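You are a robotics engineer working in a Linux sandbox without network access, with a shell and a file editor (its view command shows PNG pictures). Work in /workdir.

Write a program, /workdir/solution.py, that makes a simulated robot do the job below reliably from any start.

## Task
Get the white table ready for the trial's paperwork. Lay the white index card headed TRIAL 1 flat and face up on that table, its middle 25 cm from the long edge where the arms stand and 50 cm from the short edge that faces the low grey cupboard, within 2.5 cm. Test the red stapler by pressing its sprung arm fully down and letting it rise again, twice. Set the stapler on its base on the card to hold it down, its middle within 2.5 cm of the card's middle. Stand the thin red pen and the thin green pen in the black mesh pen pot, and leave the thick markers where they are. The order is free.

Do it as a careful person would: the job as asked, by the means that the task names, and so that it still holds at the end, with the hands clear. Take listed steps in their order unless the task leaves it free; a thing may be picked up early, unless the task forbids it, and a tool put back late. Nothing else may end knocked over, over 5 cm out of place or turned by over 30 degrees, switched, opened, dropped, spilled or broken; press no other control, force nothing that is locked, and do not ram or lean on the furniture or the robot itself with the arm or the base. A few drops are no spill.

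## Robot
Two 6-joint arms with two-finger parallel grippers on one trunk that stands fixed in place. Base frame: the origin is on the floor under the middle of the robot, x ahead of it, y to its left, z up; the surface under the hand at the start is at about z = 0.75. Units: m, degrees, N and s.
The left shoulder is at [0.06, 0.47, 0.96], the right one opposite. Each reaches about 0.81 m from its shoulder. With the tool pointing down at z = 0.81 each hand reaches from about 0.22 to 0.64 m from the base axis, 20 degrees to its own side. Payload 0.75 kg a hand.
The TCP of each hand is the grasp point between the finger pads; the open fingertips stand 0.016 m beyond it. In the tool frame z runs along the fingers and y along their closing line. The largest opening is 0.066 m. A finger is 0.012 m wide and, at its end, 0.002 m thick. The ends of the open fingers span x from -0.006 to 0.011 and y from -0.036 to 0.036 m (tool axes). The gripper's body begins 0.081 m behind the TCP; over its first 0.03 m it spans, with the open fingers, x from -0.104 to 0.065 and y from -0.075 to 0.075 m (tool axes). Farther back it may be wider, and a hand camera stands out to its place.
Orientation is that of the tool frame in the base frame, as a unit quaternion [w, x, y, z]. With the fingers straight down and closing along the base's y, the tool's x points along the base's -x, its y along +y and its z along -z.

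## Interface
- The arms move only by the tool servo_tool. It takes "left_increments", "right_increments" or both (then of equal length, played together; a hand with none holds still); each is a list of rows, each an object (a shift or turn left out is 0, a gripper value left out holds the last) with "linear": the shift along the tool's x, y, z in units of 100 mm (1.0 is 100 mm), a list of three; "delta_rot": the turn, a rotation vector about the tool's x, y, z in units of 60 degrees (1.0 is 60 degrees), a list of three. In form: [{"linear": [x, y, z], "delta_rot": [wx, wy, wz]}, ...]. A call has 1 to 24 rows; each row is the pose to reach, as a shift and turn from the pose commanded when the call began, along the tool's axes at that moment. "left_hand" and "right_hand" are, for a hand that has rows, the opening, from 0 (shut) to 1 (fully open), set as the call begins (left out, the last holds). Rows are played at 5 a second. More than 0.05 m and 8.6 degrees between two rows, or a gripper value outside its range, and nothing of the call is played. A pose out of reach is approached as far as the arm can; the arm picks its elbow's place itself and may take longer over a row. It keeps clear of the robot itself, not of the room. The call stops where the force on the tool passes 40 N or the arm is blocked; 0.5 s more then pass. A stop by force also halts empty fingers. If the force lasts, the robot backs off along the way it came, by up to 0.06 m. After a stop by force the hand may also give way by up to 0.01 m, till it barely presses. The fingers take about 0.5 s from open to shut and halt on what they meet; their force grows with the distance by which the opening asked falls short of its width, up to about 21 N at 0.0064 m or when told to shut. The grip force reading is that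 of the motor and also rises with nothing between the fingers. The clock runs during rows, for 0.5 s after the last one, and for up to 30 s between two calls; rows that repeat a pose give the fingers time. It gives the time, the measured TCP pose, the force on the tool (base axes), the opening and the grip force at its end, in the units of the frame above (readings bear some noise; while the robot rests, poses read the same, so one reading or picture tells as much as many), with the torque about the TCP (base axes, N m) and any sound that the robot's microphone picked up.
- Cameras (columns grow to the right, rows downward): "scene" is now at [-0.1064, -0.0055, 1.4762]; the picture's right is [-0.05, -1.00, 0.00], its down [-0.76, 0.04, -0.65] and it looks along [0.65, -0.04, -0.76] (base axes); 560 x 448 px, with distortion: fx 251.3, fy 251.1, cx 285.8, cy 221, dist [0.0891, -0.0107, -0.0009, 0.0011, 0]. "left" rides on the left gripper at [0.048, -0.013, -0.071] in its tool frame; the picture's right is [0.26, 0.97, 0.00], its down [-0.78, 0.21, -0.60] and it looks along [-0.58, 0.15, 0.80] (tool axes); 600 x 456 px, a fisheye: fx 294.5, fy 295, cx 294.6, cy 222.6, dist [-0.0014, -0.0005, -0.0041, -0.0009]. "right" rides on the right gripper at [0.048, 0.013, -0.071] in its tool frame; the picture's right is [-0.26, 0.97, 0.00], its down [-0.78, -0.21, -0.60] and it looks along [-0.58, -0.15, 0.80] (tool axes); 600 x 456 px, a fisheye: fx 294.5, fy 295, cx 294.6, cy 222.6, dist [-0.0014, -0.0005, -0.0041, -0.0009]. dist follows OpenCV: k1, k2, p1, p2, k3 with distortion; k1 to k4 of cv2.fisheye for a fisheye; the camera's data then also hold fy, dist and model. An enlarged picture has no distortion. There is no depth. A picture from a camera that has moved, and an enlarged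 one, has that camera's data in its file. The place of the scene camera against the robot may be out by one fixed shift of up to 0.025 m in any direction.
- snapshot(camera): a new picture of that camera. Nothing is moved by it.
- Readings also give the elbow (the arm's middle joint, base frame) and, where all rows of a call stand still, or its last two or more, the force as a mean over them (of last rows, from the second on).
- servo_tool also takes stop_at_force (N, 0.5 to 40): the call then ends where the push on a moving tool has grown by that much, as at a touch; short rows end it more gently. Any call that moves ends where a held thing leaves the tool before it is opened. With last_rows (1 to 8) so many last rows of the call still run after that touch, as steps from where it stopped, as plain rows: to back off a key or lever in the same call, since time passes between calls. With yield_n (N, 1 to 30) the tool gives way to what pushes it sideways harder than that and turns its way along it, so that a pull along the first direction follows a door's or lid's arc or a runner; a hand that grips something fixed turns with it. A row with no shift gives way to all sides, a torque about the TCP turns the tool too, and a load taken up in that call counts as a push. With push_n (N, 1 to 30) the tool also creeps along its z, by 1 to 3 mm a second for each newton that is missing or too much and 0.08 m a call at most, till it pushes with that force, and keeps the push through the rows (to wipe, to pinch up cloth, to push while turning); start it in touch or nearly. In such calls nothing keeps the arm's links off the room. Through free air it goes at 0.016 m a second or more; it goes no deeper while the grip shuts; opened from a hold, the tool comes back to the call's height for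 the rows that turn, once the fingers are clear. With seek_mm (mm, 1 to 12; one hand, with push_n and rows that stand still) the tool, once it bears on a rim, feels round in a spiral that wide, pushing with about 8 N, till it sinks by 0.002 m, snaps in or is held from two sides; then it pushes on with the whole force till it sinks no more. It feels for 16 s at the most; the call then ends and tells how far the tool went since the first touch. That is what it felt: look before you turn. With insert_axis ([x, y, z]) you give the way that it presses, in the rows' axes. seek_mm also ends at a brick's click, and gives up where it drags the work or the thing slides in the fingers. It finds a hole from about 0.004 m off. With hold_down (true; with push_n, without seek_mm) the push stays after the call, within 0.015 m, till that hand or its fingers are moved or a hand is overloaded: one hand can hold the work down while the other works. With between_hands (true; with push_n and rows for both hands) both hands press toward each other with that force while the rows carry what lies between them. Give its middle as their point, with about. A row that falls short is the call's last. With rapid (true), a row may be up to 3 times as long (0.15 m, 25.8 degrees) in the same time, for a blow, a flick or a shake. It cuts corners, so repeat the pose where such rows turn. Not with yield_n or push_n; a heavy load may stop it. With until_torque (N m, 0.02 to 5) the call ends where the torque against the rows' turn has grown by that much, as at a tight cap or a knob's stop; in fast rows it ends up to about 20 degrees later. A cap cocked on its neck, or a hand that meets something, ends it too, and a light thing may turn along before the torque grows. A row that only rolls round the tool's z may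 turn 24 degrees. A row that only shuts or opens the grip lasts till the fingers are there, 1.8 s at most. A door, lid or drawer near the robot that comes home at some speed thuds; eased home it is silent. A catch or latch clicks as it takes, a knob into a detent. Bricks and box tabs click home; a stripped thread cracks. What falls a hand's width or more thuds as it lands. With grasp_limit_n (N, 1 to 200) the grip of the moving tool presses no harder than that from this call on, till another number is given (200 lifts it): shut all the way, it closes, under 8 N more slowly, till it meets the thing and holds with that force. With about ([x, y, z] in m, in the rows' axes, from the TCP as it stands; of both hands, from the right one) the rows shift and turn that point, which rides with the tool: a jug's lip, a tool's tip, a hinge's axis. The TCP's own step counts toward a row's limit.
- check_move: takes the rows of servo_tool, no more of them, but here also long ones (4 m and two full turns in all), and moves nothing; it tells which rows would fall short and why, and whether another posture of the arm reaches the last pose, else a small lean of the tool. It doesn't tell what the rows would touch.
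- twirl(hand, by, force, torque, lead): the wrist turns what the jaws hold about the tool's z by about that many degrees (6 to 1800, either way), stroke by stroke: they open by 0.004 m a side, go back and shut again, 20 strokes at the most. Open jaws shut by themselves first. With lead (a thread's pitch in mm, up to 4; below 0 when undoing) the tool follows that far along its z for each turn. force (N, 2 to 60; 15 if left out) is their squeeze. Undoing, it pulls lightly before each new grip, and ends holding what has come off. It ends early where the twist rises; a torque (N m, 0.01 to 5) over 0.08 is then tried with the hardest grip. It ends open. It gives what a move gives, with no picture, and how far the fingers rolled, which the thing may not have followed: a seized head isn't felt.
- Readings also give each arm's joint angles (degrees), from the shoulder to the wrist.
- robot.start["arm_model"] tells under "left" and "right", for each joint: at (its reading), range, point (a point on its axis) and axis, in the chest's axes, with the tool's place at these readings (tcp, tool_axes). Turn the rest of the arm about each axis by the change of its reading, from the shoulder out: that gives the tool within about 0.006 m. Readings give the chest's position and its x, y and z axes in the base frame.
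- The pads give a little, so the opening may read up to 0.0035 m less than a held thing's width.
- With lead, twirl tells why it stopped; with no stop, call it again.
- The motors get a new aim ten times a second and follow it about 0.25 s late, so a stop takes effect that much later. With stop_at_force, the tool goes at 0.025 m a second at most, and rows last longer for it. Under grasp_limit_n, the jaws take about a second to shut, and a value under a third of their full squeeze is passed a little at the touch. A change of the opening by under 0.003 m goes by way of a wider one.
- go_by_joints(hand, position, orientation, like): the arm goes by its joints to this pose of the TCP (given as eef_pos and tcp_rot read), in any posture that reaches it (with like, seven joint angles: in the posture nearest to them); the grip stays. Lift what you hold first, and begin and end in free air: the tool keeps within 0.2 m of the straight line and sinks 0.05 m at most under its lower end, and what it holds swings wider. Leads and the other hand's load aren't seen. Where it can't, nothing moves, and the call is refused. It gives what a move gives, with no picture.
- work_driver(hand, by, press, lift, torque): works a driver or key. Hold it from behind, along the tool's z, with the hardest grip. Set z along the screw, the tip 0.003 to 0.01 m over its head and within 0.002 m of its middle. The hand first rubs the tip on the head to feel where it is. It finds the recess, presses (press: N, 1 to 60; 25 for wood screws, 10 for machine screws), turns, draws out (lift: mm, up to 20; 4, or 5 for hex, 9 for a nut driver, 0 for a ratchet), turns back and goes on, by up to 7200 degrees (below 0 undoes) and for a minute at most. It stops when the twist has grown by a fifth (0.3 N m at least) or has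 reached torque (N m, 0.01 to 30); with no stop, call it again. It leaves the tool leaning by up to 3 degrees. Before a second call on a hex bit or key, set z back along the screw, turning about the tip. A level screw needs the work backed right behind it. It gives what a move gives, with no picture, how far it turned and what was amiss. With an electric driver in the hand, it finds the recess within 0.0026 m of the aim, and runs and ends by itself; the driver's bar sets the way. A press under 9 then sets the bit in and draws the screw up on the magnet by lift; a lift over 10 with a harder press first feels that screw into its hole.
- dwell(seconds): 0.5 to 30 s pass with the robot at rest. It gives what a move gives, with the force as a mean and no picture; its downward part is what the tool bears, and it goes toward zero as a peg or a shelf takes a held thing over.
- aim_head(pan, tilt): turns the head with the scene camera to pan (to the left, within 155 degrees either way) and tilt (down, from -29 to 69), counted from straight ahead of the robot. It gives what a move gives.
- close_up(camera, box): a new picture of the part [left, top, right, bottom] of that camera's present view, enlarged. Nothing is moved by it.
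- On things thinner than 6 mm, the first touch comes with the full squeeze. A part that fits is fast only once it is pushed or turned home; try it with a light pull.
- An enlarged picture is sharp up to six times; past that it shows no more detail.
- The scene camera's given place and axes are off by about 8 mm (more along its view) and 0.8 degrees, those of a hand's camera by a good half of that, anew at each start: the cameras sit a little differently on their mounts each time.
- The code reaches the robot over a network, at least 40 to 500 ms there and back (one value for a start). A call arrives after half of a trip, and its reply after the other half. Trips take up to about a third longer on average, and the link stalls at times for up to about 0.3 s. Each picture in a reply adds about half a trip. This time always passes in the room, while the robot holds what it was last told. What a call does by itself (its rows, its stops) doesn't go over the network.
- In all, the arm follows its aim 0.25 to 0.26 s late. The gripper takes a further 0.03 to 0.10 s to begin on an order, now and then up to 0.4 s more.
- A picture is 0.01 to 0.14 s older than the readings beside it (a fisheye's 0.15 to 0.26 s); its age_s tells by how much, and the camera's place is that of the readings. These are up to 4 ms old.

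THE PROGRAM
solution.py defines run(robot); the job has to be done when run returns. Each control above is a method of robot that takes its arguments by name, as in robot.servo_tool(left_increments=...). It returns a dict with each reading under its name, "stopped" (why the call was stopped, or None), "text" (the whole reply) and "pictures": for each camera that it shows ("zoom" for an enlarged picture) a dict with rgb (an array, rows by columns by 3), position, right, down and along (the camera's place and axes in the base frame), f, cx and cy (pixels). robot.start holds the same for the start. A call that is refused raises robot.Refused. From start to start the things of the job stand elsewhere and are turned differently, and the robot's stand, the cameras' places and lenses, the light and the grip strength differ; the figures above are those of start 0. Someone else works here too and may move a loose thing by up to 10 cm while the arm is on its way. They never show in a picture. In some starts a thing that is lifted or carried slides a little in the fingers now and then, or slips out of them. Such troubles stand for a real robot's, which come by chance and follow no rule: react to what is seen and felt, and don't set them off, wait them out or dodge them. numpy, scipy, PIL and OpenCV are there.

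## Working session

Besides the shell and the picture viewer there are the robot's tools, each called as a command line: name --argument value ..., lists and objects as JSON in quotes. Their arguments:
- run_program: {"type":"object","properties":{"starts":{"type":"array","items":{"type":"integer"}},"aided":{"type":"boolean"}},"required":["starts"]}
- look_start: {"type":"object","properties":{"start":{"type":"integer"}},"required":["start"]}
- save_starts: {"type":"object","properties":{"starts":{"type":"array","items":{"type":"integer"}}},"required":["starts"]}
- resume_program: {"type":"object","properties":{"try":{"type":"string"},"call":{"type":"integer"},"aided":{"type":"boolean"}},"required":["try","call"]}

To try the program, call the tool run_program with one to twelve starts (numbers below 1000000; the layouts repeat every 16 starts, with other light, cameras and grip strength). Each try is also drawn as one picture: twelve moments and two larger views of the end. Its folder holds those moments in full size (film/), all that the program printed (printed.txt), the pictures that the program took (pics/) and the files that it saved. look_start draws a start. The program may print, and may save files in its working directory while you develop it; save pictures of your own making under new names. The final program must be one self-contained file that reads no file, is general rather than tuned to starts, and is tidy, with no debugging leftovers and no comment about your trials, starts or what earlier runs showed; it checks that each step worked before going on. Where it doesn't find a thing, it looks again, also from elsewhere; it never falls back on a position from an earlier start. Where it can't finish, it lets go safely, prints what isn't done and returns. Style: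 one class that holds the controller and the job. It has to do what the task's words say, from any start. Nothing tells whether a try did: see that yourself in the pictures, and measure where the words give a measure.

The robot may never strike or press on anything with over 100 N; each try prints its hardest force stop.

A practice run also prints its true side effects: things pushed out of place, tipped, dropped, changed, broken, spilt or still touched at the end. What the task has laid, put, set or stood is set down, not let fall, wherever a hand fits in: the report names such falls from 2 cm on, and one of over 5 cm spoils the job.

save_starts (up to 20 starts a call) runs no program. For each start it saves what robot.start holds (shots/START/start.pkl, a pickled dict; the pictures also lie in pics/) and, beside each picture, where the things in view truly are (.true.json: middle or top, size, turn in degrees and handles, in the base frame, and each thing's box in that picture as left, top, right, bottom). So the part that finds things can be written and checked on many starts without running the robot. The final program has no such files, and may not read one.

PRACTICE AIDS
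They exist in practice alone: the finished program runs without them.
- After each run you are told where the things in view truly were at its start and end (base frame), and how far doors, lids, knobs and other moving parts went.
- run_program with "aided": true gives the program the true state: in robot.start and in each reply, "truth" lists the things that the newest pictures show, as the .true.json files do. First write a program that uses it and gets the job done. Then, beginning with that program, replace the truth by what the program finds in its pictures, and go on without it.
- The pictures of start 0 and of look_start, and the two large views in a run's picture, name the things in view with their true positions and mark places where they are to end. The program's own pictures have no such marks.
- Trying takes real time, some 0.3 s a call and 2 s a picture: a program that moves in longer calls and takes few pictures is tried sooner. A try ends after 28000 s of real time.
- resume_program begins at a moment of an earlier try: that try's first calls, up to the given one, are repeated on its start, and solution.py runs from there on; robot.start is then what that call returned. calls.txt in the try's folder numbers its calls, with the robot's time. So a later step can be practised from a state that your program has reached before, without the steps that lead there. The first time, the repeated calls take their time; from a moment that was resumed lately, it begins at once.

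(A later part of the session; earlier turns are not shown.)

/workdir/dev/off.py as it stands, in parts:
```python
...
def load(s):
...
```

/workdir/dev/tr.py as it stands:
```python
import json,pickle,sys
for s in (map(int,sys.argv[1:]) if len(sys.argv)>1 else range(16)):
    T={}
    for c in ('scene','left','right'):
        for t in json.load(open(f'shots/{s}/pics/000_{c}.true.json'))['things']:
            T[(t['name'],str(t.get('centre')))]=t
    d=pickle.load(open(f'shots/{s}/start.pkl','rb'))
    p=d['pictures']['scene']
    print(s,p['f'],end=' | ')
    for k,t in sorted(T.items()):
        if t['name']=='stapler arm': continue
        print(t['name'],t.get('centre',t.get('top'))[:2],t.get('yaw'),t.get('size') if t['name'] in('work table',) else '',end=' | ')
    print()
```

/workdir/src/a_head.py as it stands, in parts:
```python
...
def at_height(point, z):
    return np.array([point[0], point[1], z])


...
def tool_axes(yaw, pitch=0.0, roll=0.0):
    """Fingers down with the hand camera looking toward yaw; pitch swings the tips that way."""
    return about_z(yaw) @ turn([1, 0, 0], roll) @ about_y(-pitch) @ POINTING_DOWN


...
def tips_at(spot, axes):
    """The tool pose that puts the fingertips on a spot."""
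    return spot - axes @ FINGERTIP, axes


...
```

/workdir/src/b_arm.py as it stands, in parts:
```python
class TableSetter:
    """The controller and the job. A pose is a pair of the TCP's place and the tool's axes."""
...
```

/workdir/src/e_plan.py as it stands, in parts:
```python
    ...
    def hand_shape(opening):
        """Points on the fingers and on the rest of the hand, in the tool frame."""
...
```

```bash
cd /workdir && cat dev/debug.py dev/dig.py dev/sec.sh dev/pics.py dev/lib.py dev/t16.py
```

```text
# ---------------------------------------------------------------- development logging
import sys, pickle, time, traceback
np.set_printoptions(precision=3, suppress=True, linewidth=220)
def _short(v):
    if isinstance(v, Record):
        d = vars(v)
        if 'seen' in d or 'rgb' in d: return '<chart>'
        return '{' + ' '.join(f'{k}={_short(x)}' for k, x in d.items() if k not in ('poses', 'foot', 'plan', 'line')) + '}'
    if isinstance(v, float): return f'{v:.3f}'
    if isinstance(v, np.ndarray): return str(v) if v.size <= 8 else '<arr>'
    if isinstance(v, (list, tuple, dict)) or callable(v): return '..'
    return str(v)
class _Proxy:
    def __init__(s, robot, out):
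        s.r, s.out, s.start, s.Refused, s.log, s.n, s.job, s.truth = robot, out, robot.start, robot.Refused, [('start', {}, robot.start, None)], 0, None, {}
        s.note_truth(robot.start)
    def note_truth(s, r):
        pens = [t for t in r.get('truth') or [] if t['name'] == 'pen']
        for t in r.get('truth') or []:
            n = {'pen pot': 'pot', 'trial card': 'card'}.get(t['name'], t['name'])
            if n == 'pen':
                if len(pens) == 2: n = 'red' if t is pens[0] else 'green'
                elif 'red' in s.truth and 'green' in s.truth: n = min(('red', 'green'), key=lambda c: np.linalg.norm(np.subtract(s.truth[c]['centre'], t['centre'])))
                else: n = 'red' if t['centre'][0] + t['centre'][1] > .4 else 'green'
            old = s.truth.get(n)
            if n == 'stapler arm':
                if old is None or abs(old['now'] - t['now']) > .4: print('        ~ arm', t['now'], file=s.out); s.truth[n] = t
            elif n in ('red', 'green', 'pot', 'card', 'stapler'):
                if old is None or np.linalg.norm(np.subtract(old['centre'], t['centre'])) > .0015 or abs(old.get('tilt', 0) - t.get('tilt', 0)) > 1:
                    print('        ~', n, t['centre'], t.get('yaw'), 'tilt', t.get('tilt'), t.get('foot_top_z'), file=s.out); s.truth[n] = t
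            else: s.truth[n] = t
    def __getattr__(s, name):
        def call(**k):
            try: r = getattr(s.r, name)(**k)
            except s.Refused as e:
                print('   REFUSED', name, e, file=s.out); raise
            s.n += 1; j = s.job
            s.log.append((name, {a: b for a, b in k.items() if 'incr' not in a}, r, dict(err={'scene': j.head_error.copy()}, arm={c: e.copy() for c, e in j.arm_error.items()}, goal=j.goal, things=dict(j.things), put_in=set(j.put_in), truth=dict(s.truth), stack=list(_stack))))
            h = k.get('hand') or ('left' if 'left_increments' in k else 'right' if 'right_increments' in k else None)
            if h:
                keep, j.reading = j.reading, r
                heard = [l for l in r['text'].split('\n') if 'heard' in l or 'short' in l]
                print(f"   #{s.n} {r['time']:.0f}s {_stack[-1] if _stack else name} {h[0]} tips", (j.tips(h) * 1000).round(1), 'F', r[h + '_wrist_force'], 'w', r[h + '_grip_width'], 'q', j.joints(h).round().astype(int) if name != 'servo_tool' else '', r['stopped'] or '', *heard, file=s.out)
                j.reading = keep
            elif r.get('pictures'): print(f'   #{s.n} pic', *r['pictures'], file=s.out)
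            s.note_truth(r)
            return r
        return call
_stack = []
def run(robot):
    out = open('out.txt', 'w'); proxy = _Proxy(robot, out); t0 = time.process_time()
    def trace(name, quiet=False):
        if not hasattr(TableSetter, name): return
        f = getattr(TableSetter, name)
        def g(self, *a, **k):
            if not quiet: print('>', name, *map(_short, a), file=out)
            _stack.append(name); t = time.process_time()
            try: r = f(self, *a, **k)
            except (RuntimeError, LookupError) as e:
                print('!', name, e, file=out); raise
            finally: _stack.pop()
            if name == 'move': print('        move err', ((self.pose(a[0])[0] - a[1][-1][0]) * 1000).round(1), 'lag', self.lag[a[0]].ravel().round(1), file=out)
            elif name == 'find':
                T = proxy.truth.get(a[0].split()[0])
                print('   find', a[0], _stack[-1], 'eye', a[1].eye[2].round(2), _short(r), '' if r is None or T is None else f"ERR {((r.at - T['centre'])[:2] * 1000).round(1)} {wrapped(r.yaw - (T.get('yaw') or 0)):.0f}", file=out)
            elif name == 'calibrate':
                T = proxy.truth.get('work table')
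                print('   cal', (self.head_error * 1000).round(1), '\n   arm', {h: np.r_[e[:6], e[6:] * 1000].round(1) for h, e in self.arm_error.items()}, '\n   res', getattr(self, 'residuals', np.zeros(0)).round(1), '\n   goal', self.goal, '' if T is None else f"GOALERR {((self.goal - T['top'])[:2] + [.01, .31]) * 1000}", file=out)
            elif name == 'find_hanging_pen':
                T = proxy.truth.get(a[0]); hang = getattr(self, 'hang', None); mid = a[2] + (a[1] - a[2]) / np.linalg.norm(a[1] - a[2]) * PEN_LENGTH / 2
                print('   hang', None if r is None else ((r - a[2]) * 1000).round(1), '' if hang is None else f'fit {hang[0]:.2f} {hang[1]}', '' if T is None or hang is None else f"TRUE-plan {((T['centre'] - mid) * 1000).round(1)} TRUE-seen {((T['centre'] - hang[2]) * 1000).round(1)} {T.get('foot_top_z')}", file=out)
            elif not quiet and (r is not None or name.startswith('plan')): print('<', name, _short(r), f'{time.process_time() - t:.1f}s', file=out)
            return r
        setattr(TableSetter, name, g)
    for n in 'calibrate survey pot_pen relay_pen approach test_stapler weigh_card_down clear_way slide_card carry set_down feel_down ease_off insert_pen find_standing_pen find_hanging_pen'.split(): trace(n)
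    for n in 'move nudge grip swing find glance confirm locate let_go'.split(): trace(n, True)
    job = TableSetter(proxy); proxy.job = job
    try: job.run()
    except Exception:
        traceback.print_exc(file=out); print(traceback.format_exc()[-400:])
    finally:
        print('cpu', time.process_time() - t0, file=out); out.close(); pickle.dump(proxy.log, open('log.pkl', 'wb'))
import re,sys,glob
for f in sorted(sum((glob.glob(f'/workdir/runs/{a}/out.txt') for a in sys.argv[1:]),[]),key=lambda f:int(re.search(r'start(\d+)',f)[1])):
    print('==',f.split('/')[-2]); L=open(f).read().split('\n'); peak=0
    for i,l in enumerate(L):
        s=re.sub(r' +',' ',l)
        m=re.match(r'> approach \{hand=(\w).*? (.*) joints=.*\} (\w+)',l)
        if m: print(' ',m[3],m[1],re.sub(r'opening=\S+ ?|point_','',m[2]),end=';')
        elif l.startswith('   hang'): print('\n    ',re.sub(r'\[[^\]]*\] TRUE-plan','TRUE-plan',s))
        elif l.startswith('!') and not L[i-1].startswith('!'):
            print('\n    ',s,*[re.sub(r'\{.*score=|\}| +',' ',x)[6:] for x in L[i-4:i] if x.startswith('   find') and 'confirm' in l])
        elif 'REFUSED' in l or 'Traceback' in l or 'left the tool' in l: print('\n    ',s[:150])
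        m=re.search(r' F \[(.*?)\]',l)
        if m: peak=max(peak,sum(x*x for x in eval(m[1]))**.5)
    print(f'\n   peak {peak:.0f} N',L[-2])
#!/bin/bash
# sec.sh RUN PATTERN NTH [lines]: the nth section that begins with "> PATTERN", up to the next survey
awk -v p="^> $2" -v n=${3:-1} '$0~p{c++; if(c==n)on=1} on&&/^> survey/{exit} on' /workdir/runs/$1/out.txt | grep -vE 'standing|pic (zoom|scene)|^> (carry|feel_down|insert_pen|ease_off|find_hang)' | sed 's/ lag .*//; s/ q  *$//; s/  */ /g; s/ tips//' | cut -c1-170 | head -${4:-70}
# pics.py RUN n n n ... : montage of those calls' pictures
exec(open('/workdir/dev/lib.py').read())
L=Log(sys.argv[1]); N=list(map(int,sys.argv[2:]))
montage([(L.at(n).pic['rgb'],n) for n in N],min(3,len(N)),440,350)
import sys,pickle,time,glob
exec(''.join(open(f'/workdir/src/{n}.py').read() for n in 'a_head b_arm c_see d_cal e_plan f_job'.split()))
np.set_printoptions(precision=3,suppress=True,linewidth=200)
class Log:
    def __init__(s,d):
        s.log=pickle.load(open(f'/workdir/runs/{d}/log.pkl','rb')); s.d=d
    def at(s,n):
        j=TableSetter(Record(start=s.log[0][2]))
        for name,k,r,m in s.log[:n+1]:
            if 'left_eef_pos' in r: j.reading=r
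        if m: j.head_error=m['err']['scene']; j.arm_error=m.get('arm',j.arm_error); j.goal=m.get('goal'); j.things=dict(m.get('things',{})); j.put_in=set(m.get('put_in',())); j.T=m['truth']; j.stack=m['stack']
        j.pic=list(r['pictures'].values())[0] if r.get('pictures') else None
        j.cam=k.get('camera')
        return j
    def pics(s,*within):
        return [n for n,(name,k,r,m) in enumerate(s.log) if m and r.get('pictures') and all(w in m['stack'] for w in within)]
def montage(ims,cols,w=560,h=450,name='/workdir/dev/a.png'):
    out=[]
    for im,label in ims:
        k=min(w/im.shape[1],h/im.shape[0]); im=cv2.resize(im,None,fx=k,fy=k,interpolation=cv2.INTER_AREA)
        o=np.zeros((h,w,3),np.uint8); o[:im.shape[0],:im.shape[1]]=im[:h,:w]
        cv2.putText(o,str(label),(5,h-8),0,.5,(255,0,255),2); out.append(o)
    while len(out)%cols: out.append(out[0]*0)
    cv2.imwrite(name,np.vstack([np.hstack(out[i:i+cols]) for i in range(0,len(out),cols)])[...,::-1])
def mark(im,view,P,col=(0,255,255),r=3):
    for u in project(view,np.reshape(P,(-1,3))): cv2.circle(im,(int(u[0]),int(u[1])),r,col,-1)

def survey_at(L,n):
    """job with the chart of the survey whose overview is call n"""
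    j=L.at(n); j.overview=j.pic
    j.table=j.chart([L.at(k).pic for k in range(n,n+4)],'scene',WORK_AREA)
    for name in ("pot","stapler","card",*PEN_COLOURS): j.things[name]=j.find(name,j.table)
    if j.goal is not None: j.far_x=j.goal[0]-FROM_LONG_EDGE+FREE_DEPTH
    return j
def surveys(L): return [n for n in L.pics('survey') if L.log[n][0]=='snapshot' and L.log[n][1]['camera']=='scene']
exec(open('/workdir/dev/lib.py').read())
class Stop(Exception): pass
def show(p): return ' '.join(f'{k}={v if isinstance(v,(str,bool)) else v.round().astype(int) if k=="joints" else np.round(v,2)}' for k,v in vars(p).items() if k not in("poses","foot","opening"))
def fake(self,plan,name): print('    ',name,show(plan), tips_of(plan.poses[-1]).round(3),end=' '); raise Stop
TableSetter.approach=fake
ims=[]
for d in sys.argv[1:]:
    L=Log(d); S=surveys(L)
    if not S: print(d,'no survey'); continue
    j=survey_at(L,S[0]); T=j.T.get('work table')
    if j.goal is None: j.goal=np.array(T['top'])+[-.01,-.31,0]; j.far_x=j.goal[0]+.25
    t=time.time(); j.mark_clutter(j.table); c=j.table; print(d,f'{time.time()-t:.1f}')
    ims.append((np.ascontiguousarray(np.stack([c.tall*255,c.clutter*120,c.filled*255],-1).astype(np.uint8)[::-1,::-1]),d))
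    def go(f,*a):
        t=time.time()
        try: f(*a)
        except Stop: pass
        except RuntimeError as e: print('    !!',e,end=' ')
        print(f'{time.time()-t:.1f}s')
    go(j.pot_pen,'red'); j.things['red']=None; j.put_in={'red'}
    go(j.pot_pen,'green'); j.things['green']=None
    go(j.test_stapler); go(j.slide_card); j.things['card'].at=j.goal; go(j.weigh_card_down)
montage(ims,3,520,295)
```

```bash
cd /workdir && ls runs && cat runs/011_*/printed.txt | head -70 && tail -40 solution.py && python3 dev/tr.py
```

```text
002_start2
003_start0
004_start2
004_start5
004_start9
005_start0
006_start0
006_start1
006_start10
006_start11
006_start12
006_start13
006_start2
006_start3
006_start4
006_start5
006_start8
006_start9
007_start0
007_start3
008_start0
008_start10
008_start2
008_start3
009_start0
009_start1
009_start2
009_start3
010_start0
010_start10
010_start4
010_start5
010_start6
010_start7
010_start8
010_start9
011_start9
['stopped', 'text', 'left hand would fall short', 'truth', 'pictures'] left hand would fall short: row 10, 11, 12, 13, 14, 15, 16, 17, 18, 19, 20, 21, 22, 23, 24 (row 10: the arm would meet the robot's body; short by 0.006 m and 0.0 degrees; no clear posture reaches the last pose from here)
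['stopped', 'text', 'every row is in reach', 'truth', 'pictures'] every row is in reach
['stopped', 'text', 'left hand would fall short', 'truth', 'pictures'] left hand would fall short: row 10, 11, 12, 13, 14, 15, 16, 17, 18, 19, 20, 21, 22, 23, 24 (row 10: the arm would meet the robot's body; short by 0.005 m and 0.0 degrees; no clear posture reaches the last pose from here; it does with the tool turned by [-17.0, 20.0, -15.0] degrees about the base axes)
['stopped', 'text', 'left hand would fall short', 'truth', 'pictures'] left hand would fall short: row 1, 2, 3, 4, 5, 6, 7, 8, 9, 10, 11, 12, 13, 14, 15, 16, 17, 18, 19, 20, 21, 22, 23, 24 (row 1: the arm would meet the robot's body; short by 0.004 m and 0.0 degrees; no clear posture reaches the last pose from here)
                self.survey()
                steps = self.missing_steps()
                name = next((name for name, step in steps.items() if step and tries[name] < MOST_TRIES), None)
                if name is None:
                    break
                tries[name] += 1
                steps[name]()
            except LookupError as trouble:
                print(f"Not found: {trouble}")
                tries[name] += MOST_TRIES // 2
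            except (RuntimeError, self.robot.Refused) as trouble:
                print(f"Looking again: {trouble}")
        for name in self.missing_steps():
            print(f"Not done: {name}")


def run(robot):
    TableSetter(robot).run()


def run(robot):
    import pickle
    j = TableSetter(robot); rng = np.random.default_rng(0); out = []
    j.swing("right", PARKED)
    for opening in (0.036, 0.066):
        j.grip("left", opening)
        for k in range(45 if opening < .05 else 20):
            while True:
                spot = np.array([rng.uniform(.2, .29), rng.uniform(-.1, .25), .95]); yaw = rng.uniform(-170, 60); pitch = rng.choice([-30, -15, 0, 15, 30, 42])
                top = tips_at(spot, tool_axes(yaw, pitch)); low = shifted(top, -.22 * UP)
                c, q = j.strain("left", [top, low])
                if c < 5: break
            j.swing("left", q)
            place, axes = j.command["left"]
            zs = np.linspace(.835, .72, 24)
            rows = [{"linear": (axes.T @ (UP * (z - .95)) / .1).tolist()} for z in zs]
            r = robot.check_move(left_increments=rows)
            out.append((opening, spot, yaw, pitch, zs, r["text"]))
            if k < 2: print(list(r), r["text"][:500])
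    pickle.dump(out, open("deck.pkl", "wb"))
0 251.3 | pen [0.286, -0.001] -71.0  | pen [0.523, 0.147] -104.0  | pen pot [0.412, 0.42] 66.0  | stapler [0.516, -0.121] 0.0  | trial card [0.268, 0.23] 90.0  | work table [0.43, 0.31] 0.0 [0.5, 1.58] | 
1 213.9 | pen [0.32, 0.014] 60.0  | pen [0.61, 0.138] 127.0  | pen pot [0.612, 0.358] 31.0  | stapler [0.572, -0.077] 0.0  | trial card [0.271, 0.349] 90.0  | work table [0.48, 0.36] 0.0 [0.5, 1.58] | 
2 263.3 | block [0.543, 0.517] 0.0  | kitchen scale [0.53, -0.37] -90.0  | pen [0.302, -0.235] 56.0  | pen [0.461, 0.202] 26.0  | pen pot [0.42, 0.368] 148.0  | stapler [0.529, -0.043] 0.0  | trial card [0.3, 0.178] 90.0  | work table [0.38, 0.31] 0.0 [0.5, 1.58] | 
3 263.4 | pen [0.293, -0.284] -128.0  | pen [0.396, 0.205] 128.0  | pen pot [0.572, 0.154] 61.0  | stapler [0.502, -0.214] 0.0  | trial card [0.28, 0.14] 90.0  | work table [0.43, 0.31] 0.0 [0.5, 1.58] | 
4 248.3 | kitchen scale [0.58, -0.37] -90.0  | kitchen scale tare button [0.494, -0.425] None  | pen [0.357, -0.154] 54.0  | pen [0.526, 0.249] -175.0  | pen pot [0.56, 0.154] -1.0  | stapler [0.504, -0.095] 0.0  | trial card [0.237, 0.07] 90.0  | work table [0.43, 0.31] 0.0 [0.5, 1.58] | 
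5 202.1 | pen [0.233, -0.117] 79.0  | pen [0.616, 0.185] 156.0  | pen pot [0.619, 0.292] 134.0  | stapler [0.63, -0.137] 0.0  | trial card [0.334, 0.101] 90.0  | work table [0.43, 0.31] 0.0 [0.5, 1.58] | 
6 205.6 | kitchen scale tare button [0.494, -0.425] None  | pen [0.306, -0.019] 64.0  | pen [0.566, 0.124] 108.0  | pen pot [0.581, 0.403] 116.0  | stapler [0.456, -0.145] 0.0  | trial card [0.259, 0.16] 90.0  | work table [0.43, 0.31] 0.0 [0.5, 1.58] | 
7 209.5 | block [0.569, 0.485] 0.0  | pen [0.281, -0.258] 32.0  | pen [0.4, 0.25] -46.0  | pen pot [0.401, 0.385] 17.0  | stapler [0.432, -0.112] 0.0  | trial card [0.26, 0.218] 90.0  | work table [0.48, 0.31] 0.0 [0.5, 1.58] | 
8 283.4 | block [0.543, 0.391] 0.0  | pen [0.37, -0.148] -104.0  | pen [0.549, 0.09] -84.0  | pen pot [0.466, 0.242] -3.0  | stapler [0.519, -0.216] 0.0  | trial card [0.372, 0.067] 90.0  | work table [0.38, 0.31] 0.0 [0.5, 1.58] | 
9 242.3 | kitchen scale tare button [0.544, -0.375] None  | pen [0.27, -0.131] -74.0  | pen [0.433, 0.192] 21.0  | pen pot [0.614, 0.314] 65.0  | stapler [0.543, -0.079] 0.0  | trial card [0.383, 0.019] 90.0  | work table [0.48, 0.36] 0.0 [0.5, 1.58] | 
10 262.7 | pen [0.292, -0.289] 128.0  | pen [0.351, 0.143] 149.0  | pen pot [0.548, 0.244] 77.0  | stapler [0.42, -0.179] 0.0  | trial card [0.215, 0.154] 90.0  | work table [0.43, 0.26] 0.0 [0.5, 1.58] | 
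11 236.0 | pen [0.275, -0.316] 170.0  | pen [0.508, 0.167] 162.0  | pen pot [0.579, 0.288] -70.0  | stapler [0.588, -0.173] 0.0  | trial card [0.212, 0.135] 90.0  | work table [0.43, 0.31] 0.0 [0.5, 1.58] | 
12 274.0 | pen [0.355, -0.197] 81.0  | pen [0.591, 0.176] -151.0  | pen pot [0.523, 0.454] -20.0  | stapler [0.491, -0.197] 0.0  | trial card [0.248, 0.136] 90.0  | work table [0.48, 0.31] 0.0 [0.5, 1.58] | 
13 258.0 | block [0.593, 0.405] 0.0  | pen [0.33, -0.238] 41.0  | pen [0.53, -0.047] -99.0  | pen pot [0.601, 0.156] 56.0  | stapler [0.491, -0.156] 0.0  | trial card [0.35, 0.075] 90.0  | work table [0.43, 0.26] 0.0 [0.5, 1.58] | 
14 251.7 | pen [0.292, -0.085] 132.0  | pen [0.611, 0.202] -47.0  | pen pot [0.567, 0.379] 124.0  | stapler [0.47, -0.15] 0.0  | trial card [0.437, 0.144] 90.0  | work table [0.48, 0.31] 0.0 [0.5, 1.58] | 
15 244.0 | pen [0.345, -0.094] -155.0  | pen [0.43, 0.229] -19.0  | pen pot [0.59, 0.357] 153.0  | stapler [0.512, -0.17] 0.0  | trial card [0.275, 0.191] 90.0  | work table [0.48, 0.36] 0.0 [0.5, 1.58] | 
```

View /workdir/start0/pics/000_scene.png

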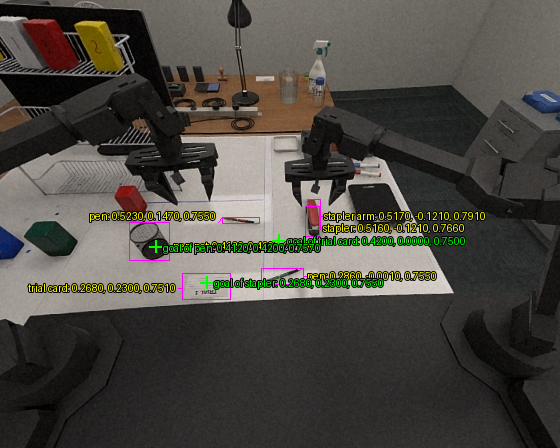

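```bash
cd /workdir && cat > dev/t20.py <<'E'
exec(open('/workdir/dev/lib.py').read())
import re
D=pickle.load(open('runs/011_start9/deck.pkl','rb'))
rows=[]
for op,spot,yaw,pitch,zs,text in D:
    m=re.search(r'row (\d+)',text); k=int(m[1])-1 if m else 24
    rows.append((op,spot,yaw,pitch,zs,k,'body' in text))
for X,Z,M in product((.17,.18,.185,.19,.195,.2),(.79,.8,.81,.82),(.005,.01,.015,.02,.025,.03,.035,.04)):
    e=[]
    for op,spot,yaw,pitch,zs,k,b in rows:
        if k<24 and not b: continue
        sh=TableSetter.hand_shape(op)
        P=np.array([p+sh@a.T for p,a in (tips_at(at_height(spot,z),tool_axes(yaw,pitch)) for z in zs)])
        d=np.hypot(np.maximum(P[...,0]-X,0),np.maximum(P[...,2]-Z,0)).min(1)
        kk=np.argmax(d<M) if (d<M).any() else 24
        e.append(min(kk,20)-min(k,20))
    e=np.array(e)
    if (e>1).sum()<=1 and (e<-2).sum()<16: print(X,Z,M,'late',(e>0).sum(),e.max(),'early',(e<0).sum(),(e<-2).sum(),e.min(),abs(e).mean().round(2))
print(sum(r[5]<20 for r in rows),len(rows))
E
python3 dev/t20.py | sort -k12 -n | head -30
```

```text
0.17 0.79 0.035 late 5 2 early 24 11 -16 1.88
0.17 0.8 0.025 late 8 2 early 14 6 -15 1.26
0.17 0.8 0.03 late 1 1 early 35 11 -17 2.17
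0.17 0.81 0.02 late 3 2 early 28 5 -16 1.26
0.17 0.81 0.025 late 0 0 early 40 14 -17 2.23
0.17 0.82 0.01 late 10 4 early 12 2 -5 0.54
0.17 0.82 0.015 late 2 1 early 33 6 -7 1.06
0.18 0.81 0.015 late 3 2 early 21 9 -17 1.51
0.18 0.82 0.01 late 3 1 early 33 7 -17 1.52
0.185 0.81 0.015 late 2 2 early 31 14 -18 2.23
0.185 0.82 0.01 late 1 1 early 38 14 -18 2.26
0.19 0.82 0.005 late 3 2 early 27 12 -18 1.88
33 65
```

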